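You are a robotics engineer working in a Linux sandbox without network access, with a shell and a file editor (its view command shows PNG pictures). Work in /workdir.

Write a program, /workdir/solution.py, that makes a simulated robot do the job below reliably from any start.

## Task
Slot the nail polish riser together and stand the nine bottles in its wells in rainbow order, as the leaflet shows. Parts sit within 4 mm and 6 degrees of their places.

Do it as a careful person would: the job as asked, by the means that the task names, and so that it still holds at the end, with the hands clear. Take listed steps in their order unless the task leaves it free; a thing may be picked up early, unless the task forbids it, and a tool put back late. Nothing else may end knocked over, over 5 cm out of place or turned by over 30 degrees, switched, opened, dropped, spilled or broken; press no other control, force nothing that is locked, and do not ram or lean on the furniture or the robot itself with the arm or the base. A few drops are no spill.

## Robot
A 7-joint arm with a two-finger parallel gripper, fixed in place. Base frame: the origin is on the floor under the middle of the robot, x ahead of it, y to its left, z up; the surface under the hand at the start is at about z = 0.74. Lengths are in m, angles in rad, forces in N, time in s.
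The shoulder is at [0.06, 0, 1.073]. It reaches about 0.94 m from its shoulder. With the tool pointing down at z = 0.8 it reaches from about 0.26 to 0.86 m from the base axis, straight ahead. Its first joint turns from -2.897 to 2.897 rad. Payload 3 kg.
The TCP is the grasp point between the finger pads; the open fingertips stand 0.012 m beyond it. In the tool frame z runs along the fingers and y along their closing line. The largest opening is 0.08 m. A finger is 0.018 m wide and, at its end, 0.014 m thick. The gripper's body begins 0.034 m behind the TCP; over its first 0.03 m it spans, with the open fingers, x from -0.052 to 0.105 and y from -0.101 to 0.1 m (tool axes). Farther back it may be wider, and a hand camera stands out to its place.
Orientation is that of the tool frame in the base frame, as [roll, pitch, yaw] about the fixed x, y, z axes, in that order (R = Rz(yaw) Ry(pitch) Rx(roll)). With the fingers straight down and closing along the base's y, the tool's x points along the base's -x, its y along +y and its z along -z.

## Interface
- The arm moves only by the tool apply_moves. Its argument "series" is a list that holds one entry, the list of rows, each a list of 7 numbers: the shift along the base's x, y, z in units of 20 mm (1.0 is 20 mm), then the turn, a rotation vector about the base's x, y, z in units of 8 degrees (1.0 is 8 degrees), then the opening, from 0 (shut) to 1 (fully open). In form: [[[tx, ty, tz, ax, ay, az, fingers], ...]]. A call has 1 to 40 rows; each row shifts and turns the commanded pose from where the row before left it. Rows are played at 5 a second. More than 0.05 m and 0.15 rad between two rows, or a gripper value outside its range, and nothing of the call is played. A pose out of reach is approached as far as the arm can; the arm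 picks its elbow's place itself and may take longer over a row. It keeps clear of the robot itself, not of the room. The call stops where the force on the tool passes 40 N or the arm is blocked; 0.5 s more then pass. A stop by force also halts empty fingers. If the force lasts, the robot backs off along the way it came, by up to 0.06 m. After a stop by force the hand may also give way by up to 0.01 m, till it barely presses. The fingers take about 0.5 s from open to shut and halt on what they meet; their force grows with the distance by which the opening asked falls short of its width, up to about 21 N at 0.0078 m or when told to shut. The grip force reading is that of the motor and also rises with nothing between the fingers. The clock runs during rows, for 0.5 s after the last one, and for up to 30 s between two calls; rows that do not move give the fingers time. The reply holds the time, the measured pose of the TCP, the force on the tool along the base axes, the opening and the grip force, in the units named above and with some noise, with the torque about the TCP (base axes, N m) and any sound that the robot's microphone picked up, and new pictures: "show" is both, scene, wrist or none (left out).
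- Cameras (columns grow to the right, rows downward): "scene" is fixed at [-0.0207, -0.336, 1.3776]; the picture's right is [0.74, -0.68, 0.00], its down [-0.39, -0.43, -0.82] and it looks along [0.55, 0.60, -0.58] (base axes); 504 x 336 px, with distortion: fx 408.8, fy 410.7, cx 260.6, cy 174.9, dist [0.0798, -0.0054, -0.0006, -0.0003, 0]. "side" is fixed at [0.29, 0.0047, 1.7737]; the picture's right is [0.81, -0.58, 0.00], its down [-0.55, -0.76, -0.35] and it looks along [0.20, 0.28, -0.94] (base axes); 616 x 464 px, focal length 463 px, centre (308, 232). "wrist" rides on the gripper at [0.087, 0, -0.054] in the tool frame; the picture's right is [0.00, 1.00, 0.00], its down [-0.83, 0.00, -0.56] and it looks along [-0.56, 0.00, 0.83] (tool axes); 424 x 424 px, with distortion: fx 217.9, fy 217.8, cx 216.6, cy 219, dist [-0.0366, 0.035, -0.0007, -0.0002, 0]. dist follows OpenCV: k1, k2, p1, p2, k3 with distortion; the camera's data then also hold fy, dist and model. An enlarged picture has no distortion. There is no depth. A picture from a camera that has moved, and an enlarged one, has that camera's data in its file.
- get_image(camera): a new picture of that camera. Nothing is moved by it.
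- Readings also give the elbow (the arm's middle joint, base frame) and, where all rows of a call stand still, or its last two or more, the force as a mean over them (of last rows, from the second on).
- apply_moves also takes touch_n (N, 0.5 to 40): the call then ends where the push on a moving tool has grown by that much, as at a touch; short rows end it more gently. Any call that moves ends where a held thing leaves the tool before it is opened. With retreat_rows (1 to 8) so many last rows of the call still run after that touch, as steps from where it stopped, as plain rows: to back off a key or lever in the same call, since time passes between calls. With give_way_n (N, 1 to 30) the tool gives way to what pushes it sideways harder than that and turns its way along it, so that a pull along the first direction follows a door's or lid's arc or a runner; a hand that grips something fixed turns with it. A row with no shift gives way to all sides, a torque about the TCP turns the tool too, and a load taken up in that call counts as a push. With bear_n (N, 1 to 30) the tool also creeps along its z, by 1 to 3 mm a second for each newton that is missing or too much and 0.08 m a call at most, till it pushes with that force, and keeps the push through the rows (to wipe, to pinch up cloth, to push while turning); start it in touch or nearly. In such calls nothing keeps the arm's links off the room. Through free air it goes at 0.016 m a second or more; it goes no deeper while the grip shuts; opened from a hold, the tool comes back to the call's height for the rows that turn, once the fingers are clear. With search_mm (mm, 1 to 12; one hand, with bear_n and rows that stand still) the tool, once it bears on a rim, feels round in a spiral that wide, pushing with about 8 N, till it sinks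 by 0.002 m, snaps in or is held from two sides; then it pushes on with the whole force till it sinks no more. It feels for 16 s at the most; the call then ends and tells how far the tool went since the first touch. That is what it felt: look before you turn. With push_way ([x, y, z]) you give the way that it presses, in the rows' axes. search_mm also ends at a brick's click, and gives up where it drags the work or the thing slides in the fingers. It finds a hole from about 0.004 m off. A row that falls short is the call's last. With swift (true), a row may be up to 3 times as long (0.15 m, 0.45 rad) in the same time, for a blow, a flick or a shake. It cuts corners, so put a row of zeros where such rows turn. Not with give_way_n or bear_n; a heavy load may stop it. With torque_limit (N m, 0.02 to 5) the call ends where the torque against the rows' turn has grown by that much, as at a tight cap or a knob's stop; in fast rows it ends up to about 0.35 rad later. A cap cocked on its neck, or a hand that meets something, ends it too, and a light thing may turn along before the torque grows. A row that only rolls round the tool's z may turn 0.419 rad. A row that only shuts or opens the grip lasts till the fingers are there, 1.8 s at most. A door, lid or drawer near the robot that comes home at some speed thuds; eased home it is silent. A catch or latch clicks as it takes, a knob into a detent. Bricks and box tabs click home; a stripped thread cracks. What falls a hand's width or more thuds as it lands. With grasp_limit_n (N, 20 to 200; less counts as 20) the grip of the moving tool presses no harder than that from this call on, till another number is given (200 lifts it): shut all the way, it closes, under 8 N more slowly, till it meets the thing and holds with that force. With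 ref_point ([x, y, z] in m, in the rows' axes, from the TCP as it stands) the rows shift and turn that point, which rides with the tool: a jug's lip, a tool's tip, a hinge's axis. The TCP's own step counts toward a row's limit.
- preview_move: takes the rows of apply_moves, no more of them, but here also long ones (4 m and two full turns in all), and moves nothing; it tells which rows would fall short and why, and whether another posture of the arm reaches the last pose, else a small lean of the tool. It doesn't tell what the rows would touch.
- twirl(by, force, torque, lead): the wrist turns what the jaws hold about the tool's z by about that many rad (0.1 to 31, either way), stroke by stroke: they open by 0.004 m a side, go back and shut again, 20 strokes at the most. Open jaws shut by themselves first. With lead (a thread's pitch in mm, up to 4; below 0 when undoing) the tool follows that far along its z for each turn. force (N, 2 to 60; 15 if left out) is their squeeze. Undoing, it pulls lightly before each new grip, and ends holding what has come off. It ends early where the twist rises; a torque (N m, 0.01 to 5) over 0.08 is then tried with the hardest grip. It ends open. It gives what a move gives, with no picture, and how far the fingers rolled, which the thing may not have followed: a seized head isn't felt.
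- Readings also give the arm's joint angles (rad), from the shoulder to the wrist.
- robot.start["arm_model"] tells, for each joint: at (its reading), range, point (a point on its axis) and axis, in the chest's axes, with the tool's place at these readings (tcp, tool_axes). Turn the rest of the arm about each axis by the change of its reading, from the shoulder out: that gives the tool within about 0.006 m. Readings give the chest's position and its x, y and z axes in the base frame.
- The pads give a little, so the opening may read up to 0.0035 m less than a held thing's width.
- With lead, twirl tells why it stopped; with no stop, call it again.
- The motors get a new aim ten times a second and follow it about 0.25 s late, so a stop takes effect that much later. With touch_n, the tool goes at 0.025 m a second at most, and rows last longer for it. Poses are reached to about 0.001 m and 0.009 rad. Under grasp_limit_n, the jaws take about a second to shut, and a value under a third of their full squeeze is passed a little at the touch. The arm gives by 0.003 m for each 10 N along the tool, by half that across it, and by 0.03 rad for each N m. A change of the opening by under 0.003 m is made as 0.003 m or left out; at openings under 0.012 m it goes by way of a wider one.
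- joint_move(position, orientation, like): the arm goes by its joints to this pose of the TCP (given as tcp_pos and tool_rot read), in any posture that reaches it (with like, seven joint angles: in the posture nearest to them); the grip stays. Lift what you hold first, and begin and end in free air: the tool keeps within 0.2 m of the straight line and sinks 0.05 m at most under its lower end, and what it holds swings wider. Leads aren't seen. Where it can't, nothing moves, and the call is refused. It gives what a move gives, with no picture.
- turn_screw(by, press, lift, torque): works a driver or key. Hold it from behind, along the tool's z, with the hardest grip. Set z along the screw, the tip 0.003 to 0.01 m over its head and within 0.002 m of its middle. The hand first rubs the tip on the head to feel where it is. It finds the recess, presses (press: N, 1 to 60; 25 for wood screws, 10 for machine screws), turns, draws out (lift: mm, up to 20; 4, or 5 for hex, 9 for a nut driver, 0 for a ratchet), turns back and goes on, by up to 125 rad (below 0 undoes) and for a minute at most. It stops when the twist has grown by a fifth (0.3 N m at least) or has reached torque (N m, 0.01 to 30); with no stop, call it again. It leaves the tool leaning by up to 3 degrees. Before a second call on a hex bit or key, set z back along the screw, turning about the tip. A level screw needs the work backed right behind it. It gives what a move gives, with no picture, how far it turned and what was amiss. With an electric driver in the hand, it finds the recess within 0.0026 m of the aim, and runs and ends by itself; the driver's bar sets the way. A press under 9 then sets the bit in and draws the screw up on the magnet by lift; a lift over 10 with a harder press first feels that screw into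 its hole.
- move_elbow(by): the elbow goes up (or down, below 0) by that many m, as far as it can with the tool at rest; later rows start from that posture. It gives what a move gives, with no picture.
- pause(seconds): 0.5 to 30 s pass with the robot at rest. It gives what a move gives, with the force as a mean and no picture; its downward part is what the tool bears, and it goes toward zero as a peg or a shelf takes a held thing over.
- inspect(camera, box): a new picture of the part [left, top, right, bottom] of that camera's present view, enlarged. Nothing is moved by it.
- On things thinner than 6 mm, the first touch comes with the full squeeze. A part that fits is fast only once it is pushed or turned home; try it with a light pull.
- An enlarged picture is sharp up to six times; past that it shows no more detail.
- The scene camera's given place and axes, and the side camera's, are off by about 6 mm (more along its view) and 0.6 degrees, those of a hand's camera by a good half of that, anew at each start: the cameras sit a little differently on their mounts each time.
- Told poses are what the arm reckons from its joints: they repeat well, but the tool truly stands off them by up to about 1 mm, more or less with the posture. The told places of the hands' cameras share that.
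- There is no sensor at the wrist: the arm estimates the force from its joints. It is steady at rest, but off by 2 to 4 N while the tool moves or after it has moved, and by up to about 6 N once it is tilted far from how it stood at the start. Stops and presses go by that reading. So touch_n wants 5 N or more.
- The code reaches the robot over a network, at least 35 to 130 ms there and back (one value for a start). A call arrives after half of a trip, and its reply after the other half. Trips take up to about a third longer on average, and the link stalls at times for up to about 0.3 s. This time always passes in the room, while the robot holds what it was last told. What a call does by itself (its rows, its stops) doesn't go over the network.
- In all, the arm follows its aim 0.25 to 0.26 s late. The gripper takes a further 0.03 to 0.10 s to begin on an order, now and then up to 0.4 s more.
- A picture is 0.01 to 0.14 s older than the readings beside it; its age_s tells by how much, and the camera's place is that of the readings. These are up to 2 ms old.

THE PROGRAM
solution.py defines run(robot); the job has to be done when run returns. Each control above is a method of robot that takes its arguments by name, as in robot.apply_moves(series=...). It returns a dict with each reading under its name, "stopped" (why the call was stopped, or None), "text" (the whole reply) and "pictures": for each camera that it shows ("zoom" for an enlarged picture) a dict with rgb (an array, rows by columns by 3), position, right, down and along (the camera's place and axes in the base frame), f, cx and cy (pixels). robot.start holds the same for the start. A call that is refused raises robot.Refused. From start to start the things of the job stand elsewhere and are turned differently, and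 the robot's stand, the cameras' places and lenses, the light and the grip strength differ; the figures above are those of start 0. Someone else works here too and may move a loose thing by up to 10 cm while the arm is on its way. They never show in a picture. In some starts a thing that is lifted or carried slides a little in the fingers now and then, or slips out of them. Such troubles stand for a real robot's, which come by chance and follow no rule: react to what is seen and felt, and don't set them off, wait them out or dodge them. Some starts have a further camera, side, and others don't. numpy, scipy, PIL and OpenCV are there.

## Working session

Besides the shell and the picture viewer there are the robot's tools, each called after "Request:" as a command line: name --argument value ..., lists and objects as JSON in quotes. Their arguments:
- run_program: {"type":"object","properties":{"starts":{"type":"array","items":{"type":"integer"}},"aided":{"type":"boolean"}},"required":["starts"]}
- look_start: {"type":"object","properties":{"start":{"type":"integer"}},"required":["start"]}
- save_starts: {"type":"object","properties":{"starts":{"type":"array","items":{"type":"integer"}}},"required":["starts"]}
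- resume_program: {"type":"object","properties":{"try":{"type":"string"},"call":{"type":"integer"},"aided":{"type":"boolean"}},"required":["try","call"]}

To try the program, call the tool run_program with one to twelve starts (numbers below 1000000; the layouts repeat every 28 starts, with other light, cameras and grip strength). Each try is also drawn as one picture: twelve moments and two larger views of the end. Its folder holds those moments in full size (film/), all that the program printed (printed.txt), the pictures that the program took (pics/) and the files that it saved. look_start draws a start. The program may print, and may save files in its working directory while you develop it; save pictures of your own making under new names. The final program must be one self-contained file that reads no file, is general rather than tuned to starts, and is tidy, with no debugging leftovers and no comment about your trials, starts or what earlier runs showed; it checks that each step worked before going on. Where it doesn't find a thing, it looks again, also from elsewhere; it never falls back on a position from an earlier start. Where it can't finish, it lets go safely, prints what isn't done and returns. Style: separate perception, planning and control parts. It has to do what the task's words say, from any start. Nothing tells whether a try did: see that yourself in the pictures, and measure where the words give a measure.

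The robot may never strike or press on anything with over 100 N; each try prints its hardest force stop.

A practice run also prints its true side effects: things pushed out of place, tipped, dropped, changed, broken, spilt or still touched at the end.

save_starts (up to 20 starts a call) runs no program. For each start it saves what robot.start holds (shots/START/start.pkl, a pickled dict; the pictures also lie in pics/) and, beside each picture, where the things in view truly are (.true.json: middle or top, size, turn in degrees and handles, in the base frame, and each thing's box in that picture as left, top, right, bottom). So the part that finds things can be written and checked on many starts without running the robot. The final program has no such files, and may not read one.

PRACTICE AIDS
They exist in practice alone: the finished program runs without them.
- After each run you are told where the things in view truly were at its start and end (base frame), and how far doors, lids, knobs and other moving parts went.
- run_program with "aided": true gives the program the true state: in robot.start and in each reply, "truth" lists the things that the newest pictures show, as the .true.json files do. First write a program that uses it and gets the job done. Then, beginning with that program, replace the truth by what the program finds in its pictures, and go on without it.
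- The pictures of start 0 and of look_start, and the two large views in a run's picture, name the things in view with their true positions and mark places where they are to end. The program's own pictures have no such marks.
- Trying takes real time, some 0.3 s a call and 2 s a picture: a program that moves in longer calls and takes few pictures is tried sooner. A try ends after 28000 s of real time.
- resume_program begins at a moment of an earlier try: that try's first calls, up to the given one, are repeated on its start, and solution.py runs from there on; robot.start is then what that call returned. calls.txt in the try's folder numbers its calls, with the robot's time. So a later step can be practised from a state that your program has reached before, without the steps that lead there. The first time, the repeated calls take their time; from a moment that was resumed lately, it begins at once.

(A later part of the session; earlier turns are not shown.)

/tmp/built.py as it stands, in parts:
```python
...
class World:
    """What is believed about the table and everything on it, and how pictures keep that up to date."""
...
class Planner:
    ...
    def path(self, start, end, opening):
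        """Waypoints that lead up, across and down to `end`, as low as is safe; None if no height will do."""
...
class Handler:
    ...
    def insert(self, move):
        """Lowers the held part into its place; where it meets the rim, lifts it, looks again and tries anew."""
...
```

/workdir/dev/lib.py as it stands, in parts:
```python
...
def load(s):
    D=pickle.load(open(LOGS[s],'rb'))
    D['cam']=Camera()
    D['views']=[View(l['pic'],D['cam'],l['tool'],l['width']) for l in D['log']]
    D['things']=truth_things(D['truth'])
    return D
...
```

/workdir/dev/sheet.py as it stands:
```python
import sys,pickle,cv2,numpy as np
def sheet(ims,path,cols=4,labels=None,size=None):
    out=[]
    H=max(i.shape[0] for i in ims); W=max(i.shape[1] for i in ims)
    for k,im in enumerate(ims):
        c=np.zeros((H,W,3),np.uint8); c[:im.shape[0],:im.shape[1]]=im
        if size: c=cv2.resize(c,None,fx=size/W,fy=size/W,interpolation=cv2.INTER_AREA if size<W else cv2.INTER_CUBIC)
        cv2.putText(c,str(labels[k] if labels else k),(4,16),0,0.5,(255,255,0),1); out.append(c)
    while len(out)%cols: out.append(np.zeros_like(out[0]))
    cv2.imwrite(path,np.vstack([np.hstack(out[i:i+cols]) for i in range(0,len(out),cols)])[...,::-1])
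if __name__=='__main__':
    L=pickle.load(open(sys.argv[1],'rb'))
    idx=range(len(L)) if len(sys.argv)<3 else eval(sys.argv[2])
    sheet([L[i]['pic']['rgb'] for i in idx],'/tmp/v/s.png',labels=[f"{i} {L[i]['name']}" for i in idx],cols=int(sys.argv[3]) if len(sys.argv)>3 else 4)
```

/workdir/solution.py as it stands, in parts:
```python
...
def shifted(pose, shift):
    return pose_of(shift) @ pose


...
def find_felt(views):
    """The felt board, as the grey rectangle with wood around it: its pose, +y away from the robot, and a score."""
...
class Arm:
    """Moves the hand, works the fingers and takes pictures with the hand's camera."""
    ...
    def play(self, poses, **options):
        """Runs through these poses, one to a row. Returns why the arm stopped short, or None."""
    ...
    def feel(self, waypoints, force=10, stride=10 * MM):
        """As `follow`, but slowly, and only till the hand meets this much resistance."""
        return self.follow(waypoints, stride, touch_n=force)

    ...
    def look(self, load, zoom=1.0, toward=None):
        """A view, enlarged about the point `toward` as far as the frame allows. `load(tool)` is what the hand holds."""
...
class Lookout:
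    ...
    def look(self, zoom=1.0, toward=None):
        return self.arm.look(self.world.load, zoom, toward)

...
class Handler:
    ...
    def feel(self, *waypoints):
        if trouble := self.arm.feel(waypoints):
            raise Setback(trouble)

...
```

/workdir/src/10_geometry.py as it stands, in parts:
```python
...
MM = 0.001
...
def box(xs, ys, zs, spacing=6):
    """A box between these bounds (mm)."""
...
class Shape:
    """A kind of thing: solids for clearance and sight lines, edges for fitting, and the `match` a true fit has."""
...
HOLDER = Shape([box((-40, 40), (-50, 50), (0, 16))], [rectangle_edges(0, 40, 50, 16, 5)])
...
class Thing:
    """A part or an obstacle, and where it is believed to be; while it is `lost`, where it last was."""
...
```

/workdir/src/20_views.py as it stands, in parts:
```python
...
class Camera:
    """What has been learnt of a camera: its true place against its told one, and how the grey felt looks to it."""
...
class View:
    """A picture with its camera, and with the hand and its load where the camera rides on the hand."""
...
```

```bash
cd /workdir; cat runs/012_start0/trace.txt
```

```text
  16    32   riser True m 0.91 s 1.00 [ 2.6  3.   2.4  0.5 -0.5 -0.1] err [-0.6 -0.3 -1. ] tilt 0.1/0
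  16    32 find -> missing []
  20    50   riser True m 0.91 s 1.00 [-0.1 -0.1  0.1 -0.   0.  -0.1] err [-0.7 -0.4 -0.9] tilt 0.1/0
  20    50 find -> missing []
  20    50 surveyed; mount [-1.  -0.9 -0.3 -0.3  0.4  0.2] real 123s
  20    50 PICK panel 2 -> left panel cost 0.4 at [ 0.566 -0.169  0.802] tilt 0 pick [-0. -0. -0.] put [83. -0.  0.] open 16 real 129s
  22    62   measure panel 2 True m 0.85 s 0.93 [-0.   0.6 -0.6  0.1 -0.  -0.1] err [-0.9 -0.  -1.9] tilt 0.3/0
  24    67   measure panel 2 True m 0.74 s 0.75 [-0.   0.2 -0.6 -0.  -0.   0. ] err [-0.7 -0.  -2.5] tilt 0.3/0
  27    72   hold True m 0.77 s 0.59 [-1.9  0.7  0.2  0.1  2.8  0.7] err [ 0.3 -0.6 -0.4] tilt 2.6/0
  27    72 PUT panel 2 -> left panel
  29    77   hold True m 0.75 s 0.59 [-0.1  0.4  0.7  0.   0.2 -0.2] err [ 0.1 -0.1 -1.2] tilt 0.1/3
  29    77   riser True m 0.94 s 0.28 [ 0.4 -0.2 -0.4 -0.1  0.2  0.2] err [-0.3 -0.6 -1.4] tilt 0.3/0
  32    82   hold True m 0.83 s 0.59 [ 1.6  0.1 -0.3  0.1 -2.7 -0.1] err [ 0.3 -0.1 -2.8] tilt 2.5/3
  32    82   riser True m 0.93 s 0.20 [ 0.2 -0.1 -0.  -0.  -0.  -0. ] err [-0.1 -0.8 -1.4] tilt 0.3/0
  34    85    stop: stopped in row 5: the force on the tool changed by as much as was asked; the commanded pose now lies on the row's line, as far along as the tool got w 0.0082 F [-0.3, 1.0, -0.5]
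  34    85   INSERT left [ 0.1  1.  10.6] rot [-0.1  0.1  0.1]
  35    85   hold True m 0.87 s 0.55 [ 0.6  0.1 -1.6 -0.  -1.  -0.1] err [-0.4 -0.1 -1.7] tilt 0.9/0
  38    87   hold True m 0.74 s 0.59 [ 0.5  0.   1.2  0.   2.1 -0. ] err [ 0.  -2.1 -1.3] tilt 2.1/1
  38    87   riser True m 0.95 s 0.20 [ 0.   0.1  0.   0.  -0.  -0. ] err [-0.1 -0.7 -1.4] tilt 0.3/0
  40    90    stop: stopped in row 5: the force on the tool changed by as much as was asked; the commanded pose now lies on the row's line, as far along as the tool got w 0.0082 F [-0.4, -0.6, 0.0]
  40    90   INSERT left [-0.1  0.9 10.8] rot [-0.  -0.4 -0.1]
  41    90   hold True m 0.85 s 0.58 [-0.9 -0.   0.1 -0.1 -1.5  0. ] err [ 0.6 -0.1 -2.8] tilt 1.8/2
  44    92   hold True m 0.74 s 0.58 [ 0.9  0.  -0.1  0.   1.5 -0. ] err [ 0.4 -2.2 -2. ] tilt 2.0/1
  44    92   riser True m 0.93 s 0.20 [ 0.1 -0.1 -0.  -0.  -0.   0.1] err [ 0.  -0.8 -1.4] tilt 0.3/0
  46    96    stop: stopped in row 8: the force on the tool changed by as much as was asked; the commanded pose now lies on the row's line, as far along as the tool got w 0.0082 F [0.4, 1.8, 0.3]
  46    96   INSERT left [-0.2  0.2  1.8] rot [0.2 0.6 0.2]
  47    96   hold True m 0.82 s 0.57 [-0.8 -0.   0.   0.1 -0.8  0. ] err [ 0.4 -0.1 -2.5] tilt 0.1/0
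  50   101   measure panel 2 True m 0.82 s 0.95 [ 0.3  0.2 -0.3  0.6 -0.1 -0.1] err [ 0.1 -0.3 -1.6] tilt 0.5/0
  50   101 PICK panel 1 -> right panel cost 0.0 at [ 0.566 -0.121  0.802] tilt 0 pick [-0. -0.  0.] put [83.  0.  0.] open 24 real 333s
  52   105   measure panel 1 True m 0.81 s 0.93 [-1.2  0.7 -0.5  0.1  0.  -0.2] err [-0.8  0.  -1.5] tilt 0.3/0
  54   110   measure panel 1 True m 0.82 s 0.74 [ 0.6  0.2 -0.3  0.1 -0.2 -0.1] err [-0.8 -0.4 -1.8] tilt 0.4/0
  57   116   hold True m 0.81 s 0.68 [ 1.   0.5  9.  -0.1 -5.1  0.1] err [-1.  -0.4  5.2] tilt 5.4/3
  57   116 PUT panel 1 -> right panel
  59   121   hold True m 0.80 s 0.69 [-0.3  0.2  0.  -0.1  0.3 -0.2] err [ 0.4 -0.2  4.5] tilt 0.5/3
  59   121   riser True m 0.87 s 0.21 [-0.2  0.6 -0.1  0.3 -0.  -0. ] err [-0.2 -0.2 -1.5] tilt 0.3/0
  62   125   hold True m 0.77 s 0.69 [-0.2  0.   0.2  0.   0.2 -0. ] err [ 0.1 -0.5  5. ] tilt 0.1/2
  62   125   riser True m 0.99 s 0.11 [-0.2 -0.2 -0.  -0.  -0.   0. ] err [-0.4 -0.4 -1.5] tilt 0.2/0
  64   128    stop: stopped in row 4: the force on the tool changed by as much as was asked; the commanded pose now lies on the row's line, as far along as the tool got w 0.0078 F [0.1, 1.2, 0.4]
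  64   128   INSERT left [-0.1 -0.1 13.8] rot [0.1 0.4 0. ]
  65   128   hold True m 0.81 s 0.69 [-0.1  0.   0.3 -0.   1.4 -0. ] err [ 0.2 -0.2  4.4] tilt 1.7/4
  68   130   hold True m 0.80 s 0.69 [-0.1  0.   0.1 -0.   0.  -0. ] err [ 0.4 -0.3  4.4] tilt 0.6/2
  68   130   riser True m 0.99 s 0.11 [ 0.3  0.   0.   0.  -0.  -0. ] err [-0.1 -0.4 -1.5] tilt 0.2/0
  70   133    stop: stopped in row 5: the force on the tool changed by as much as was asked; the commanded pose now lies on the row's line, as far along as the tool got w 0.0078 F [0.1, 1.1, -1.4]
  70   133   INSERT left [ 0.5  0.9 13.6] rot [-0.1  0.  -0. ]
  71   133   hold True m 0.76 s 0.63 [-0.2  0.   0.2 -0.1  1.5  0.1] err [-0.1 -0.2  4.4] tilt 1.4/4
  74   135   hold True m 0.76 s 0.63 [-0.   0.  -0.1  0.1  0.1 -0. ] err [0.2 0.1 4.4] tilt 0.2/2
  74   135   riser True m 0.99 s 0.11 [-0.1  0.2  0.   0.   0.  -0. ] err [-0.1 -0.1 -1.4] tilt 0.2/0
  76   138    stop: stopped in row 5: the force on the tool changed by as much as was asked; the commanded pose now lies on the row's line, as far along as the tool got w 0.0078 F [0.6, -0.2, 0.6]
  76   138   INSERT left [-0.6 -0.4 12.6] rot [ 0.2 -0.1  0. ]
  77   138   hold True m 0.75 s 0.64 [-0.1  0.   0.3 -0.2  2.2 -0. ] err [-0.1 -0.1  3.8] tilt 2.0/4
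  80   140   hold True m 0.78 s 0.64 [ 0.1  0.  -0.1  0.  -0.2 -0. ] err [-0.1 -0.5  3.6] tilt 0.7/2
  80   140   riser True m 0.99 s 0.10 [ 0.1  0.1  0.   0.   0.  -0. ] err [ 0.  -0.  -1.4] tilt 0.2/0
  82   144    stop: stopped in row 6: the force on the tool changed by as much as was asked; the commanded pose now lies on the row's line, as far along as the tool got w 0.0078 F [-0.2, 0.9, 0.2]
  82   144   INSERT left [-0.2 -0.7 10.8] rot [-0.1 -0.5 -0. ]
  83   144   hold True m 0.79 s 0.64 [ 0.7  0.   3.6 -0.1 -0.6  0. ] err [-0.4 -1.  -0.6] tilt 1.3/2
  86   146   hold True m 0.83 s 0.70 [-1.6  0.   2.7 -0.   2.2 -0.1] err [ 0.3 -0.6 -2.1] tilt 2.4/3
  86   146   riser True m 0.99 s 0.11 [ 0.1 -0.2 -0.  -0.  -0.   0. ] err [ 0.1 -0.3 -1.5] tilt 0.2/0
  88   149    stop: stopped in row 4: the force on the tool changed by as much as was asked; the commanded pose now lies on the row's line, as far along as the tool got w 0.0078 F [-0.6, 1.4, 0.2]
  88   149   INSERT left [ 0.2  0.6 14.1] rot [-0.2  0.4 -0.1]
  89   149   hold True m 0.81 s 0.70 [-0.2 -0.   0.2 -0.   0.2 -0. ] err [-0.6 -1.1 -1.9] tilt 0.5/1
  92   151   hold True m 0.81 s 0.70 [-0.  0. -0. -0.  0. -0.] err [-0.2 -0.6 -2.2] tilt 0.1/0
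  92   151   riser True m 0.99 s 0.11 [-0.1 -0.1 -0.  -0.   0.  -0. ] err [ 0.  -0.3 -1.5] tilt 0.2/0
  94   155    stop: stopped in row 8: the force on the tool changed by as much as was asked; the commanded pose now lies on the row's line, as far along as the tool got w 0.0078 F [-0.2, 0.8, 0.2]
  94   155   INSERT left [0.5 0.3 3.7] rot [ 0.1  0.2 -0.2]
  95   155   hold True m 0.84 s 0.70 [-0.  -0.   0.1  0.2 -0.   0.1] err [ 0.1 -0.8 -1.5] tilt 0.1/0
  98   160   measure panel 1 True m 0.84 s 0.93 [-0.3  0.7 -0.   0.2 -0.  -0.1] err [ 0.  -0.8 -2.1] tilt 0.4/0
  98   160 PICK shelf 1 -> bottom shelf cost 0.1 at [0.587 0.519 0.756] tilt 1 pick [90.  0.  1.] put [-7.  0.  0.] open 62 real 604s
 100   164   measure shelf 1 True m 0.96 s 0.95 [-1.   0.7 -1.2  0.2  0.2 -0. ] err [ 0.  -0.3 -1.5] tilt 0.6/0
 102   169   measure shelf 1 True m 0.96 s 0.69 [-0.   0.4  0.1  0.2  0.1 -0. ] err [ 0.4 -0.3 -1.5] tilt 0.4/0
 105   174   hold True m 0.96 s 0.63 [ 0.2  0.6  0.  -0.  -0.1  0. ] err [ 0.  -0.3 -1.6] tilt 0.5/0
 105   174 PUT shelf 1 -> bottom shelf
 107   179   hold True m 0.91 s 0.63 [-0.2  0.1  0.1  0.2 -0.  -0.1] err [ 0.2  0.6 -1. ] tilt 0.4/1
 107   179   riser True m 0.67 s 0.11 [ 0.4  0.8 -0.  -0.4  0.3  0.4] err [ 0.5  0.5 -1.5] tilt 0.5/0
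 107   179   measure panel 2 None m 0.97 s 0.07 [ 0.  0.  0.  0. -0.  0.] err [ 0.7  0.4 -1.4] tilt 0.4/0
 107   179   measure panel 1 None m 0.67 s 0.08 [ 0.  0.  0. -0. -0.  0.] err [ 0.9  1.2 -2.6] tilt 0.4/0
 110   183   hold True m 0.89 s 0.63 [-0.2 -0.1  0.  -0.   1.4  0.1] err [ 0.2  0.4 -1.1] tilt 1.3/2
 110   183   riser None m 0.75 s 0.05 [ 0.  0.  0. -0. -0.  0.] err [ 0.5  0.5 -1.5] tilt 0.5/0
 110   183 SETBACK the riser is no longer where it was
 115   196   measure red False m 0.66 s 0.94 [0. 0. 0. 0. 0. 0.] err [-0.8 -0.4  0.2] tilt 0.4/0
 115   196   measure blue None m 0.76 s 0.19 [0. 0. 0. 0. 0. 0.] err [-0.8 -0.1  0. ] tilt 0.1/0
 115   196   measure purple False m 0.78 s 0.40 [0. 0. 0. 0. 0. 0.] err [-0.8 -0.3  0. ] tilt 0.2/0
 115   196   measure black False m 0.65 s 0.94 [0. 0. 0. 0. 0. 0.] err [-1.4 -0.3  0.6] tilt 1.2/0
 115   196 find -> missing ['base']
 125   219   measure blue False m 0.71 s 0.26 [0. 0. 0. 0. 0. 0.] err [-0.8 -0.1  0. ] tilt 0.1/0
 125   219   measure black False m 0.63 s 0.94 [0. 0. 0. 0. 0. 0.] err [-1.4 -0.3  0.6] tilt 1.2/0
 125   219 find -> missing []
 125   219 PUT shelf 1 -> bottom shelf
 127   242   hold True m 0.90 s 0.77 [-0.4  0.1  5.9 -0.2  0.   0. ] err [-0.4  0.5 -1.6] tilt 0.1/0
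 127   242   riser True m 0.67 s 0.11 [ 0.5  0.2 -0.1 -0.1  0.1  0.1] err [ 0.1 -0.2 -1.5] tilt 0.4/0
 127   242   measure panel 2 None m 0.93 s 0.08 [ 0.  0.  0.  0.  0. -0.] err [ 0.3  0.1 -1.5] tilt 0.7/0
 127   242   measure panel 1 None m 0.65 s 0.06 [ 0.  0.  0.  0.  0. -0.] err [ 0.3 -0.5 -2.5] tilt 0.5/0
 130   247   hold True m 0.87 s 0.80 [-0.1 -0.   0.   0.   0.6  0. ] err [-0.6  0.2 -1.9] tilt 0.5/1
 130   247   riser None m 0.73 s 0.06 [ 0.  0.  0. -0. -0. -0.] err [ 0.1 -0.2 -1.5] tilt 0.4/0
 130   247 SETBACK the riser is no longer where it was
 135   260   measure red False m 0.72 s 0.94 [0. 0. 0. 0. 0. 0.] err [-0.9 -0.7  0.1] tilt 1.5/0
 135   260   measure orange False m 0.67 s 0.85 [0. 0. 0. 0. 0. 0.] err [-1.9 -1.4 -0.8] tilt 1.7/0
 135   260   measure yellow False m 0.76 s 0.94 [0. 0. 0. 0. 0. 0.] err [-1.3 -0.4 -0.2] tilt 1.3/0
 135   260   measure green False m 0.65 s 0.85 [0. 0. 0. 0. 0. 0.] err [-1.6 -0.7  0.9] tilt 1.2/0
 135   260   measure blue None m 0.75 s 0.19 [0. 0. 0. 0. 0. 0.] err [-0.8 -0.1  0. ] tilt 0.1/0
 135   260   measure purple False m 0.76 s 0.42 [0. 0. 0. 0. 0. 0.] err [-0.5 -0.4  0.4] tilt 1.3/0
 135   260   measure pink False m 0.78 s 0.54 [0. 0. 0. 0. 0. 0.] err [0.3 1.3 1.2] tilt 1.0/0
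 135   260   measure black False m 0.65 s 0.94 [0. 0. 0. 0. 0. 0.] err [-1.4 -0.3  0.6] tilt 1.2/0
 135   260 find -> missing ['base']
 140   275    stop: stopped in row 7: the held thing left the tool; the commanded pose is now the measured one w 0.0 F [1.8, 0.9, -0.3]
 140   275 SETBACK stopped in row 7: the held thing left the tool; the commanded pose is now the measured one
 145   285   measure blue None m 0.29 s 0.22 [0. 0. 0. 0. 0. 0.] err [-20.8  55.9  24. ] tilt 0.1/90
 145   285   measure black False m 0.62 s 0.94 [0. 0. 0. 0. 0. 0.] err [-1.4 -0.3  0.6] tilt 1.2/0
 145   285 find -> missing ['shelf 1']
 155   312   riser True m 0.66 s 0.65 [-0.4  0.2  0.1 -0.1  0.4  0.1] err [-0.5 -0.5 -1.4] tilt 0.6/0
 155   312   measure blue False m 0.24 s 1.00 [0. 0. 0. 0. 0. 0.] err [-20.8  55.9  24. ] tilt 0.1/90
 155   312 find -> missing ['shelf 1']
 165   335   riser True m 0.65 s 0.66 [ 0.4  0.4 -0.3 -0.2  0.3  0.1] err [-0.1 -0.1 -1.7] tilt 1.4/0
 165   335   measure blue False m 0.25 s 1.00 [0. 0. 0. 0. 0. 0.] err [-20.8  55.9  24. ] tilt 0.1/90
 165   335 find -> missing ['shelf 1']
 175   357   riser False m 0.45 s 0.63 [ 0.  0.  0.  0.  0. -0.] err [-0.1 -0.1 -1.7] tilt 1.4/0
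 175   357   measure panel 1 False m 0.48 s 0.61 [ 0.  0.  0.  0. -0.  0.] err [-0.6 -3.4 -0.8] tilt 2.9/0
 175   357   measure blue False m 0.24 s 0.94 [0. 0. 0. 0. 0. 0.] err [-20.8  55.9  24. ] tilt 0.1/90
 175   357 find -> missing ['shelf 1']
 175   357 END real 1258s
```

View /workdir/runs/012_start0/film.png

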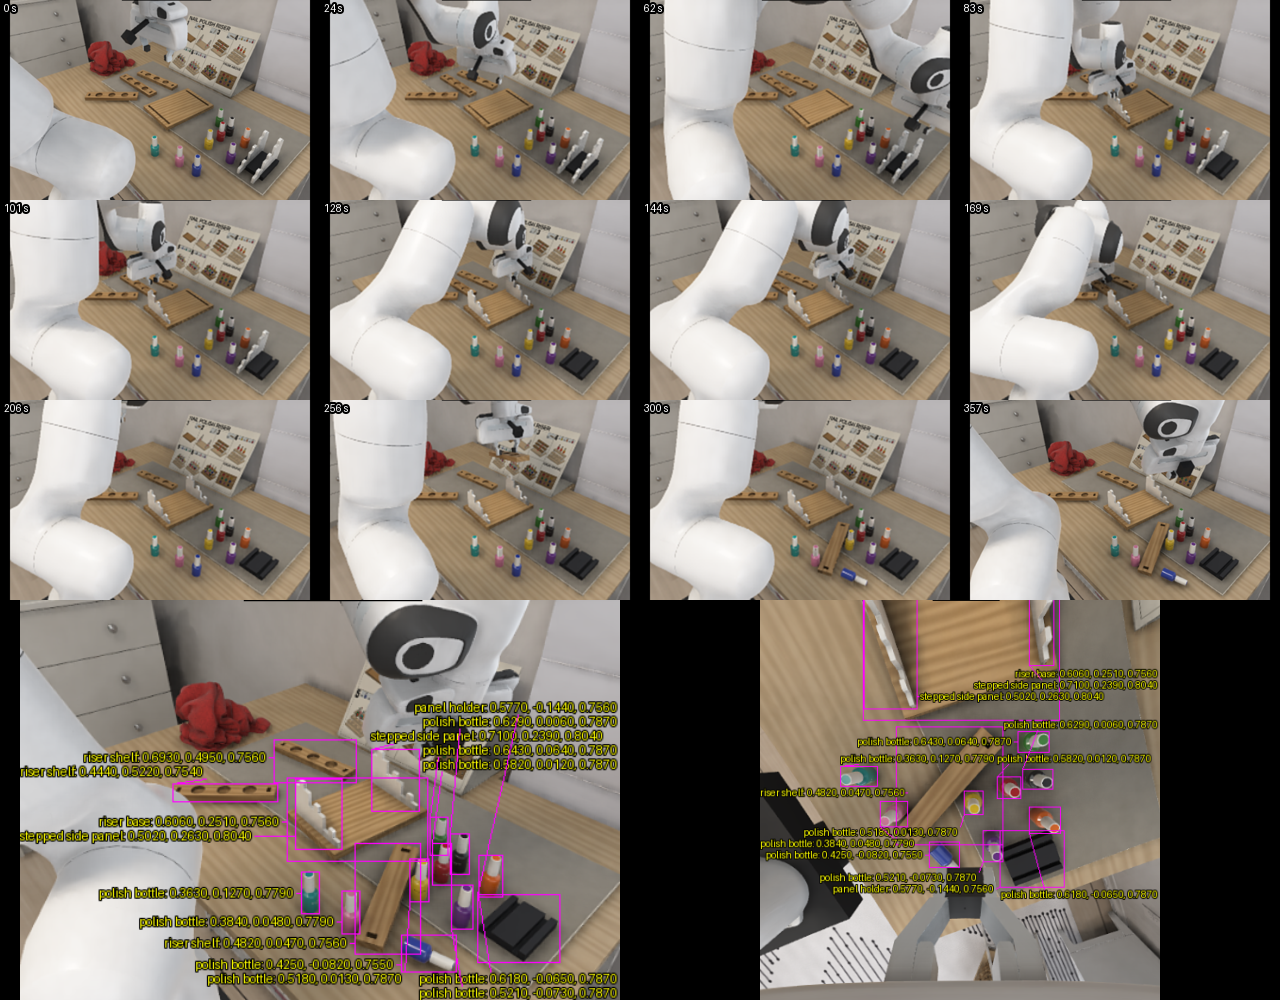

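```bash
cd /workdir; ls -l --time-style=full-iso runs/012_start0/pics/*.png | awk '{print $7,$9}' | sed 's/\..* .*\// /' | tr '\n' ';' | cut -c1-1500; echo; ls -ld --time-style=full-iso runs/*/ | awk '{print $7,$9}' | tail -14; cat runs/012_start0/pics/027_zoom.json; uptime; nproc
cat > dev/tr.py <<'EOF'
from lib import *
import json
def trace(run):
    d=glob.glob('/workdir/runs/%s*'%run)[0]; T=pickle.load(open(d+'/trace.pkl','rb')); T['dir']=d
    T['by']={l['n']:l for l in T['log']}
    return T
def world_of(sn):
    W=World(sn['felt'])
    for t,(n,p,lost) in zip([W.base]+W.parts,sn['things']): t.pose,t.lost=p,lost
    for k,(p,lo,hi) in sn['clutter'].items():
        W.clutter[k]=Thing(k,HOLDER if k=='holder' else Shape([box(*zip(lo/MM,hi/MM),12)]),p)
    W.held=next((t for t in W.parts if t.name==sn['held']),None); W.hold=sn['hold']
    W.by={t.name:t for t in [W.base]+W.parts}
    return W
def pic(T,n,kind='zoom'):
    f='%s/pics/%03d_%s'%(T['dir'],n,kind); p=json.load(open(f+'.json')); p['rgb']=cv2.imread(f+'.png')[...,::-1].copy(); return p
def view(T,n,W=None,cam=None):
    l=T['by'][n]; W=W or world_of(l['world']); last=T['log'][-1]
    v=View(pic(T,n),cam or Camera(last['mount'],last['grey']),l['tool'],l['width'],W.load(l['tool'])); v.truth=l['truth']; v.n=n
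    return v,W
EOF
cat > /tmp/a1.py <<'EOF'
import sys; sys.path.insert(0,'/workdir/dev')
from tr import *
T=trace('012'); ims=[]; ns=[27,32,57,62]
for n in ns:
    v,W=view(T,n); ims.append(cv2.resize(v.rgb,None,fx=1.5,fy=1.5,interpolation=cv2.INTER_CUBIC))
sheet(ims,'/tmp/v/s.png',2,ns)
EOF
python /tmp/a1.py
```

```text
00:00:00 000_scene.png;00:00:00 000_side.png;00:00:00 000_wrist.png;00:00:00 002_zoom.png;00:00:00 005_zoom.png;00:00:00 007_zoom.png;00:00:00 010_zoom.png;00:00:00 012_zoom.png;00:00:00 015_zoom.png;00:00:00 017_zoom.png;00:00:00 020_zoom.png;00:00:00 023_zoom.png;00:00:00 025_zoom.png;00:00:00 028_zoom.png;00:00:00 030_zoom.png;00:00:00 034_zoom.png;00:00:00 037_zoom.png;00:00:00 040_zoom.png;00:00:00 044_zoom.png;00:00:00 047_zoom.png;00:00:00 051_zoom.png;00:00:00 054_zoom.png;00:00:00 058_zoom.png;00:00:00 062_zoom.png;00:00:00 064_zoom.png;00:00:00 067_zoom.png;00:00:00 070_zoom.png;00:00:00 073_zoom.png;00:00:00 076_zoom.png;00:00:00 080_zoom.png;00:00:00 083_zoom.png;00:00:00 086_zoom.png;00:00:00 090_zoom.png;00:00:00 093_zoom.png;00:00:00 096_zoom.png;00:00:00 100_zoom.png;00:00:00 103_zoom.png;00:00:00 106_zoom.png;00:00:00 109_zoom.png;00:00:00 113_zoom.png;00:00:00 117_zoom.png;00:00:00 119_zoom.png;00:00:00 122_zoom.png;00:00:00 125_zoom.png;00:00:00 128_zoom.png;00:00:00 131_zoom.png;00:00:00 135_zoom.png;00:00:00 137_zoom.png;00:00:00 140_zoom.png;00:00:00 142_zoom.png;00:00:00 144_zoom.png;00:00:00 146_zoom.png;00:00:00 149_zoom.png;00:00:00 152_zoom.png;00:00:00 155_zoom.png;00:00:00 159_zoom.png;00:00:00 161_zoom.png;00:00:00 164_zoom.png;00:00:00 166_zoom.png;00:00:00 170_zoom.png;00:00:00 173_zoom.png;00:00:00 175_zoom.png;00:00:00 178_zoom.png;00:00:00 180_zoom.png;00:00:00 182_zoom.png;00:00:00 184_zoom.png;00:00:00 187_zoom.png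;00:00:00 189_zoom.png;00

07:00:56.368967357 runs/008_start0/
07:00:54.644967434 runs/008_start14/
07:00:50.552967618 runs/008_start17/
07:00:57.876967289 runs/008_start18/
07:11:54.936937782 runs/010_start13/
07:12:13.472936949 runs/010_start21/
07:12:17.628936762 runs/010_start22/
07:12:20.464936635 runs/010_start24/
07:11:48.844938055 runs/010_start27/
07:11:49.608938021 runs/010_start4/
07:12:16.772936801 runs/010_start7/
07:11:51.288937945 runs/010_start70/
07:43:34.880852457 runs/011_start0/
08:19:09.616756589 runs/012_start0/
 08:20:01 up  2:10,  0 users,  load average: 0.03, 0.07, 0.17
2cat: runs/012_start0/pics/027_zoom.json: No such file or directory
Traceback (most recent call last):
  File "/tmp/a1.py", line 5, in <module>
    v,W=view(T,n); ims.append(cv2.resize(v.rgb,None,fx=1.5,fy=1.5,interpolation=cv2.INTER_CUBIC))
        ~~~~^^^^^
  File "/workdir/dev/tr.py", line 19, in view
    v=View(pic(T,n),cam or Camera(last['mount'],last['grey']),l['tool'],l['width'],W.load(l['tool'])); v.truth=l['truth']; v.n=n
           ~~~^^^^^
  File "/workdir/dev/tr.py", line 16, in pic
    f='%s/pics/%03d_%s'%(T['dir'],n,kind); p=json.load(open(f+'.json')); p['rgb']=cv2.imread(f+'.png')[...,::-1].copy(); return p
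                                                       ~~~~^^^^^^^^^^^
FileNotFoundError: [Errno 2] No such file or directory: '/workdir/runs/012_start0/pics/027_zoom.json'
```

View /tmp/v/s.png

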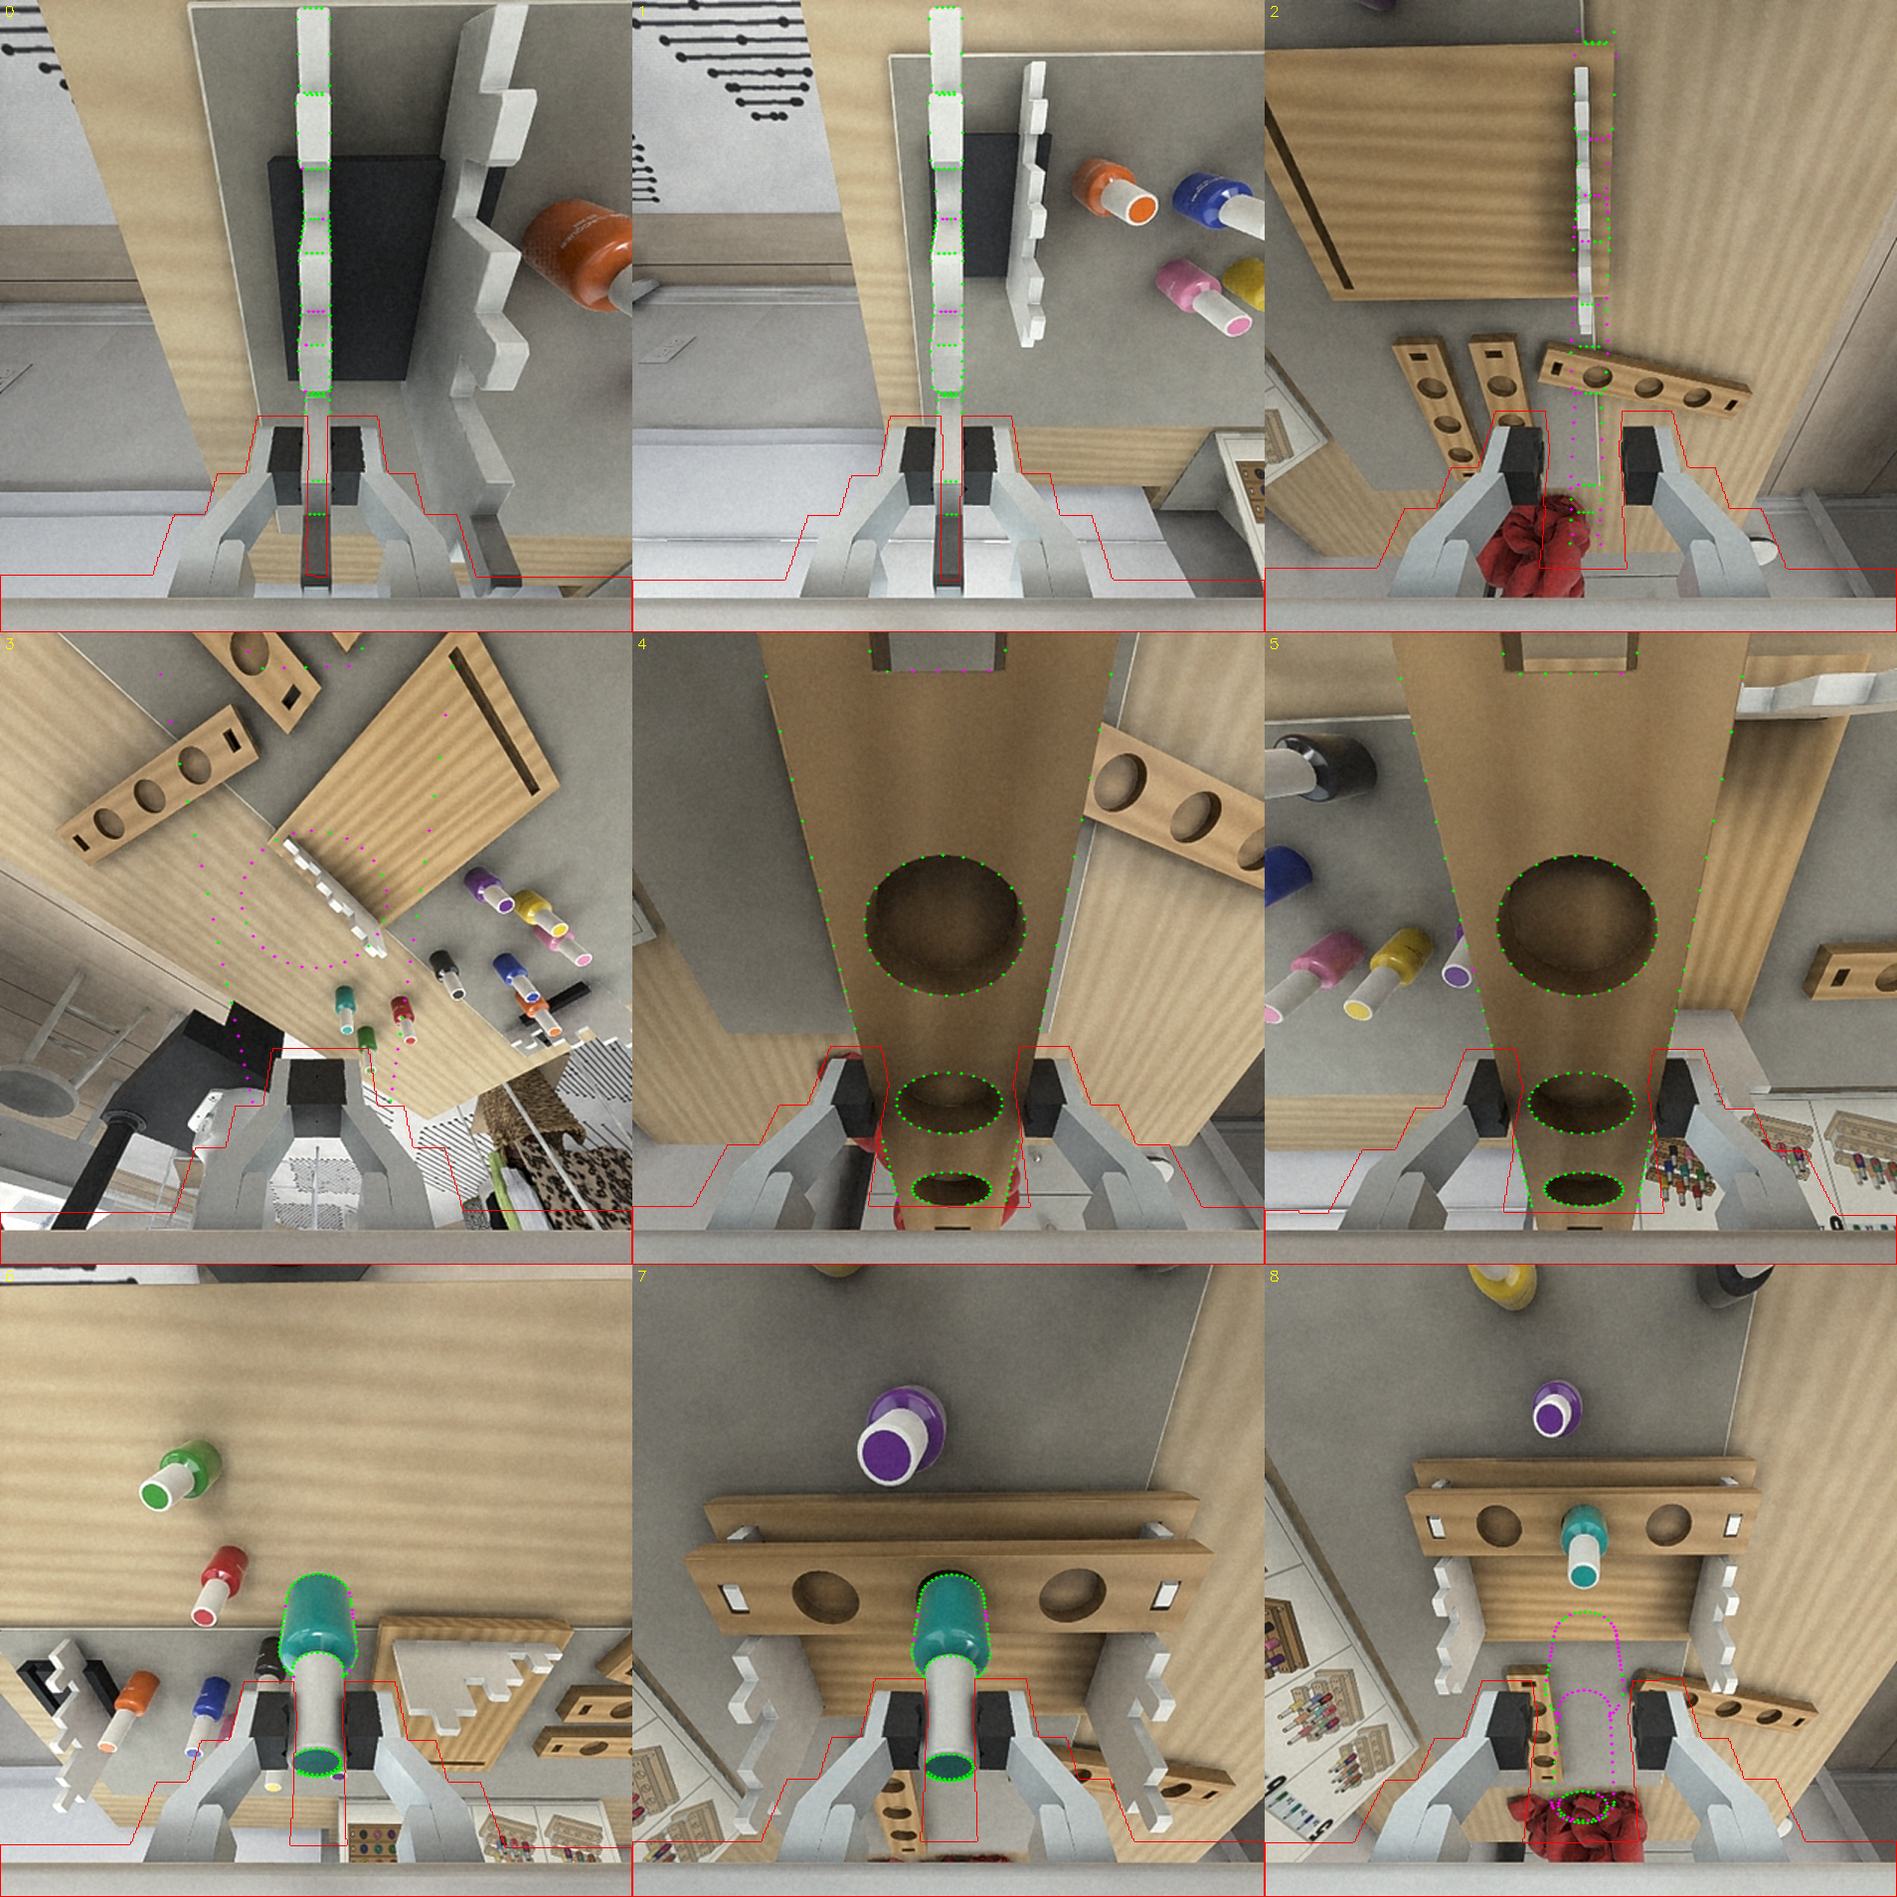

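```bash
cd /workdir; python - <<'EOF'
s=open('dev/tr.py').read()
s=s.replace("""    T['by']={l['n']:l for l in T['log']}""","""    T['by']={l['n']:l for l in T['log']}
    for l,f in zip(T['log'],sorted(glob.glob(d+'/pics/*_zoom.png'),key=lambda f:int(f.split('/')[-1].split('_')[0]))): l['file']=f[:-4]""")
s=s.replace("""f='%s/pics/%03d_%s'%(T['dir'],n,kind);""","""f=T['by'][n]['file'];""")
open('dev/tr.py','w').write(s)
EOF
head -12 runs/012_start0/calls.txt; python - <<'EOF'
import sys; sys.path.insert(0,'/workdir/dev')
from tr import *
T=trace('012'); print(len(T['log']),len(glob.glob(T['dir']+'/pics/*zoom.png')),[(l['n'],l['file'][-8:-5]) for l in T['log'][:12]])
ims=[]; ns=[27,32,57,62,92]
for n in ns:
    v,W=view(T,n); print(v.rgb.shape); a=cv2.resize(v.rgb,None,fx=2.5,fy=2.5,interpolation=cv2.INTER_CUBIC)[:1000,440:640]
    ims+=[a]
sheet(ims,'/tmp/v/s.png',5,ns)
EOF
```

```text
1 4.5 s apply_moves
2 4.6 s inspect
3 7.2 s apply_moves
4 7.2 s inspect
5 9.9 s apply_moves
6 10.0 s inspect
7 17.5 s apply_moves
8 17.6 s inspect
9 21.6 s apply_moves
10 21.7 s inspect
11 23.9 s apply_moves
12 24.0 s inspect
73 73 [(2, '002'), (4, '005'), (6, '007'), (8, '010'), (10, '012'), (12, '015'), (14, '017'), (16, '020'), (18, '023'), (20, '025'), (22, '028'), (24, '030')]
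(424, 424, 3)
(424, 424, 3)
(424, 424, 3)
(424, 424, 3)
(424, 424, 3)
```

View /tmp/v/s.png

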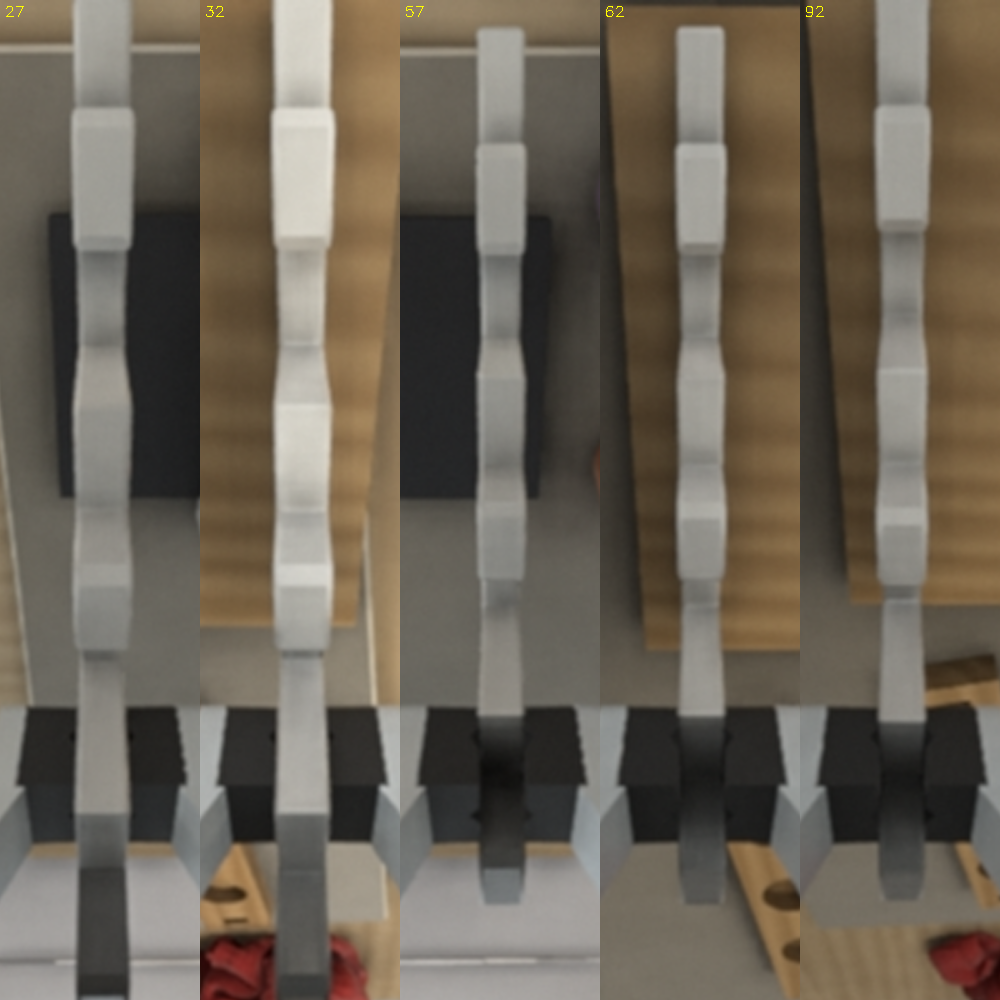

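```bash
cd /workdir; cat src/*.py > solution.py; cat >> solution.py <<'EOF'

import time
def run(robot):
    arm=Arm(robot)
    def T(name,f):
        t=time.time(); c=time.process_time(); r=f(); print(name,'real %.1f cpu %.1f'%(time.time()-t,time.process_time()-c))
    p=arm.aim
    T('move 1row',lambda:arm.play([p]))
    T('move 20 rows',lambda:arm.play([shifted(p,(0,0.005*i,0)) for i in range(20)]))
    T('feel 80mm',lambda:arm.feel([shifted(arm.aim,(0,0,-0.08))]))
    T('look1',lambda:arm.look(lambda t:None,1.0))
    T('look1',lambda:arm.look(lambda t:None,1.0))
    T('look2',lambda:arm.look(lambda t:None,2.0))
    T('look4',lambda:arm.look(lambda t:None,4.0))
    T('get_image',lambda:robot.get_image(camera='wrist'))
    T('get_image',lambda:robot.get_image(camera='wrist'))
    T('move+show',lambda:robot.apply_moves(series=[[[0,0,0,0,0,0,1]]],show='wrist'))
    T('pause5',lambda:robot.pause(seconds=5))
    T('cpu',lambda:[find_felt([View(robot.start["pictures"]["scene"])]) for i in range(3)])
    T('move 1row',lambda:arm.play([arm.aim]))
    import os; print(os.cpu_count(), cv2.getNumThreads())
EOF
python - <<'EOF'
import sys; sys.path.insert(0,'/workdir/dev')
from lib import *
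st=pickle.load(open('shots/0/start.pkl','rb')); t=time.time(); c=time.process_time()
[find_felt([View(st["pictures"]["scene"])]) for i in range(3)]; print(time.time()-t,time.process_time()-c)
EOF
```

```text
6.055524587631226 6.048923885
```

Request:
run_program --starts '[0]' --aided true

```text
start 0: the program ran to its end; ended at 24 s after 12 calls; force stops 0; side effects: none; picture: runs/013_start0/film.png
truly, at the start (base frame, m): riser base middle [0.606, 0.251, 0.756], turned 173.0 degrees; stepped side panel middle [0.567, -0.121, 0.803], turned -90.0 degrees; stepped side panel middle [0.567, -0.169, 0.803], turned -90.0 degrees; riser shelf middle [0.444, 0.522, 0.754], turned -46.0 degrees; riser shelf middle [0.588, 0.52, 0.756], turned -90.0 degrees; riser shelf middle [0.693, 0.495, 0.756], turned -83.0 degrees; polish bottle middle [0.582, 0.012, 0.787], turned -7.0 degrees; polish bottle middle [0.618, -0.065, 0.787], turned 116.0 degrees; polish bottle middle [0.518, 0.016, 0.787], turned -48.0 degrees; polish bottle middle [0.643, 0.064, 0.787], turned 34.0 degrees; polish bottle middle [0.363, 0.127, 0.779], turned 13.0 degrees; polish bottle middle [0.405, -0.026, 0.779], turned 70.0 degrees; polish bottle middle [0.521, -0.073, 0.787], turned 105.0 degrees; polish bottle middle [0.392, 0.037, 0.779], turned 112.0 degrees; polish bottle middle [0.629, 0.006, 0.787], turned -90.0 degrees; beige felt board middle [0.66, 0.24, 0.744], turned -90.0 degrees
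truly, at the end (base frame, m): riser base middle [0.606, 0.251, 0.756], turned 173.0 degrees; stepped side panel middle [0.567, -0.121, 0.803], turned -90.0 degrees; stepped side panel middle [0.567, -0.169, 0.803], turned -90.0 degrees; riser shelf middle [0.444, 0.522, 0.754], turned -46.0 degrees; riser shelf middle [0.588, 0.52, 0.756], turned -90.0 degrees; riser shelf middle [0.693, 0.495, 0.756], turned -83.0 degrees; polish bottle middle [0.582, 0.012, 0.787], turned -7.0 degrees; polish bottle middle [0.618, -0.065, 0.787], turned 116.0 degrees; polish bottle middle [0.518, 0.016, 0.787], turned -48.0 degrees; polish bottle middle [0.643, 0.064, 0.787], turned 34.0 degrees; polish bottle middle [0.363, 0.127, 0.779], turned 13.0 degrees; polish bottle middle [0.405, -0.026, 0.779], turned 70.0 degrees; polish bottle middle [0.521, -0.073, 0.787], turned 105.0 degrees; polish bottle middle [0.392, 0.037, 0.779], turned 112.0 degrees; polish bottle middle [0.629, 0.006, 0.787], turned -90.0 degrees; beige felt board middle [0.66, 0.24, 0.744], turned -90.0 degrees
move 1row real 1.6 cpu 0.0
move 20 rows real 8.0 cpu 0.0
feel 80mm real 7.2 cpu 0.0
look1 real 0.9 cpu 0.0
look1 real 0.7 cpu 0.0
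look2 real 0.7 cpu 0.0
look4 real 0.7 cpu 0.0
get_image real 0.7 cpu 0.0
get_image real 1.0 cpu 0.0
move+show real 2.2 cpu 0.0
pause5 real 9.7 cpu 0.0
cpu real 6.7 cpu 6.7
move 1row real 12.4 cpu 0.0
2 2
```

```bash
cd /workdir; cat > solution.py <<'EOF'
import time
def run(robot):
    t=time.time(); robot.pause(seconds=10); robot.pause(seconds=10)
    print('from %.0f to %.0f'%(t%1000,time.time()%1000))
EOF
```

```text
(no output)
```

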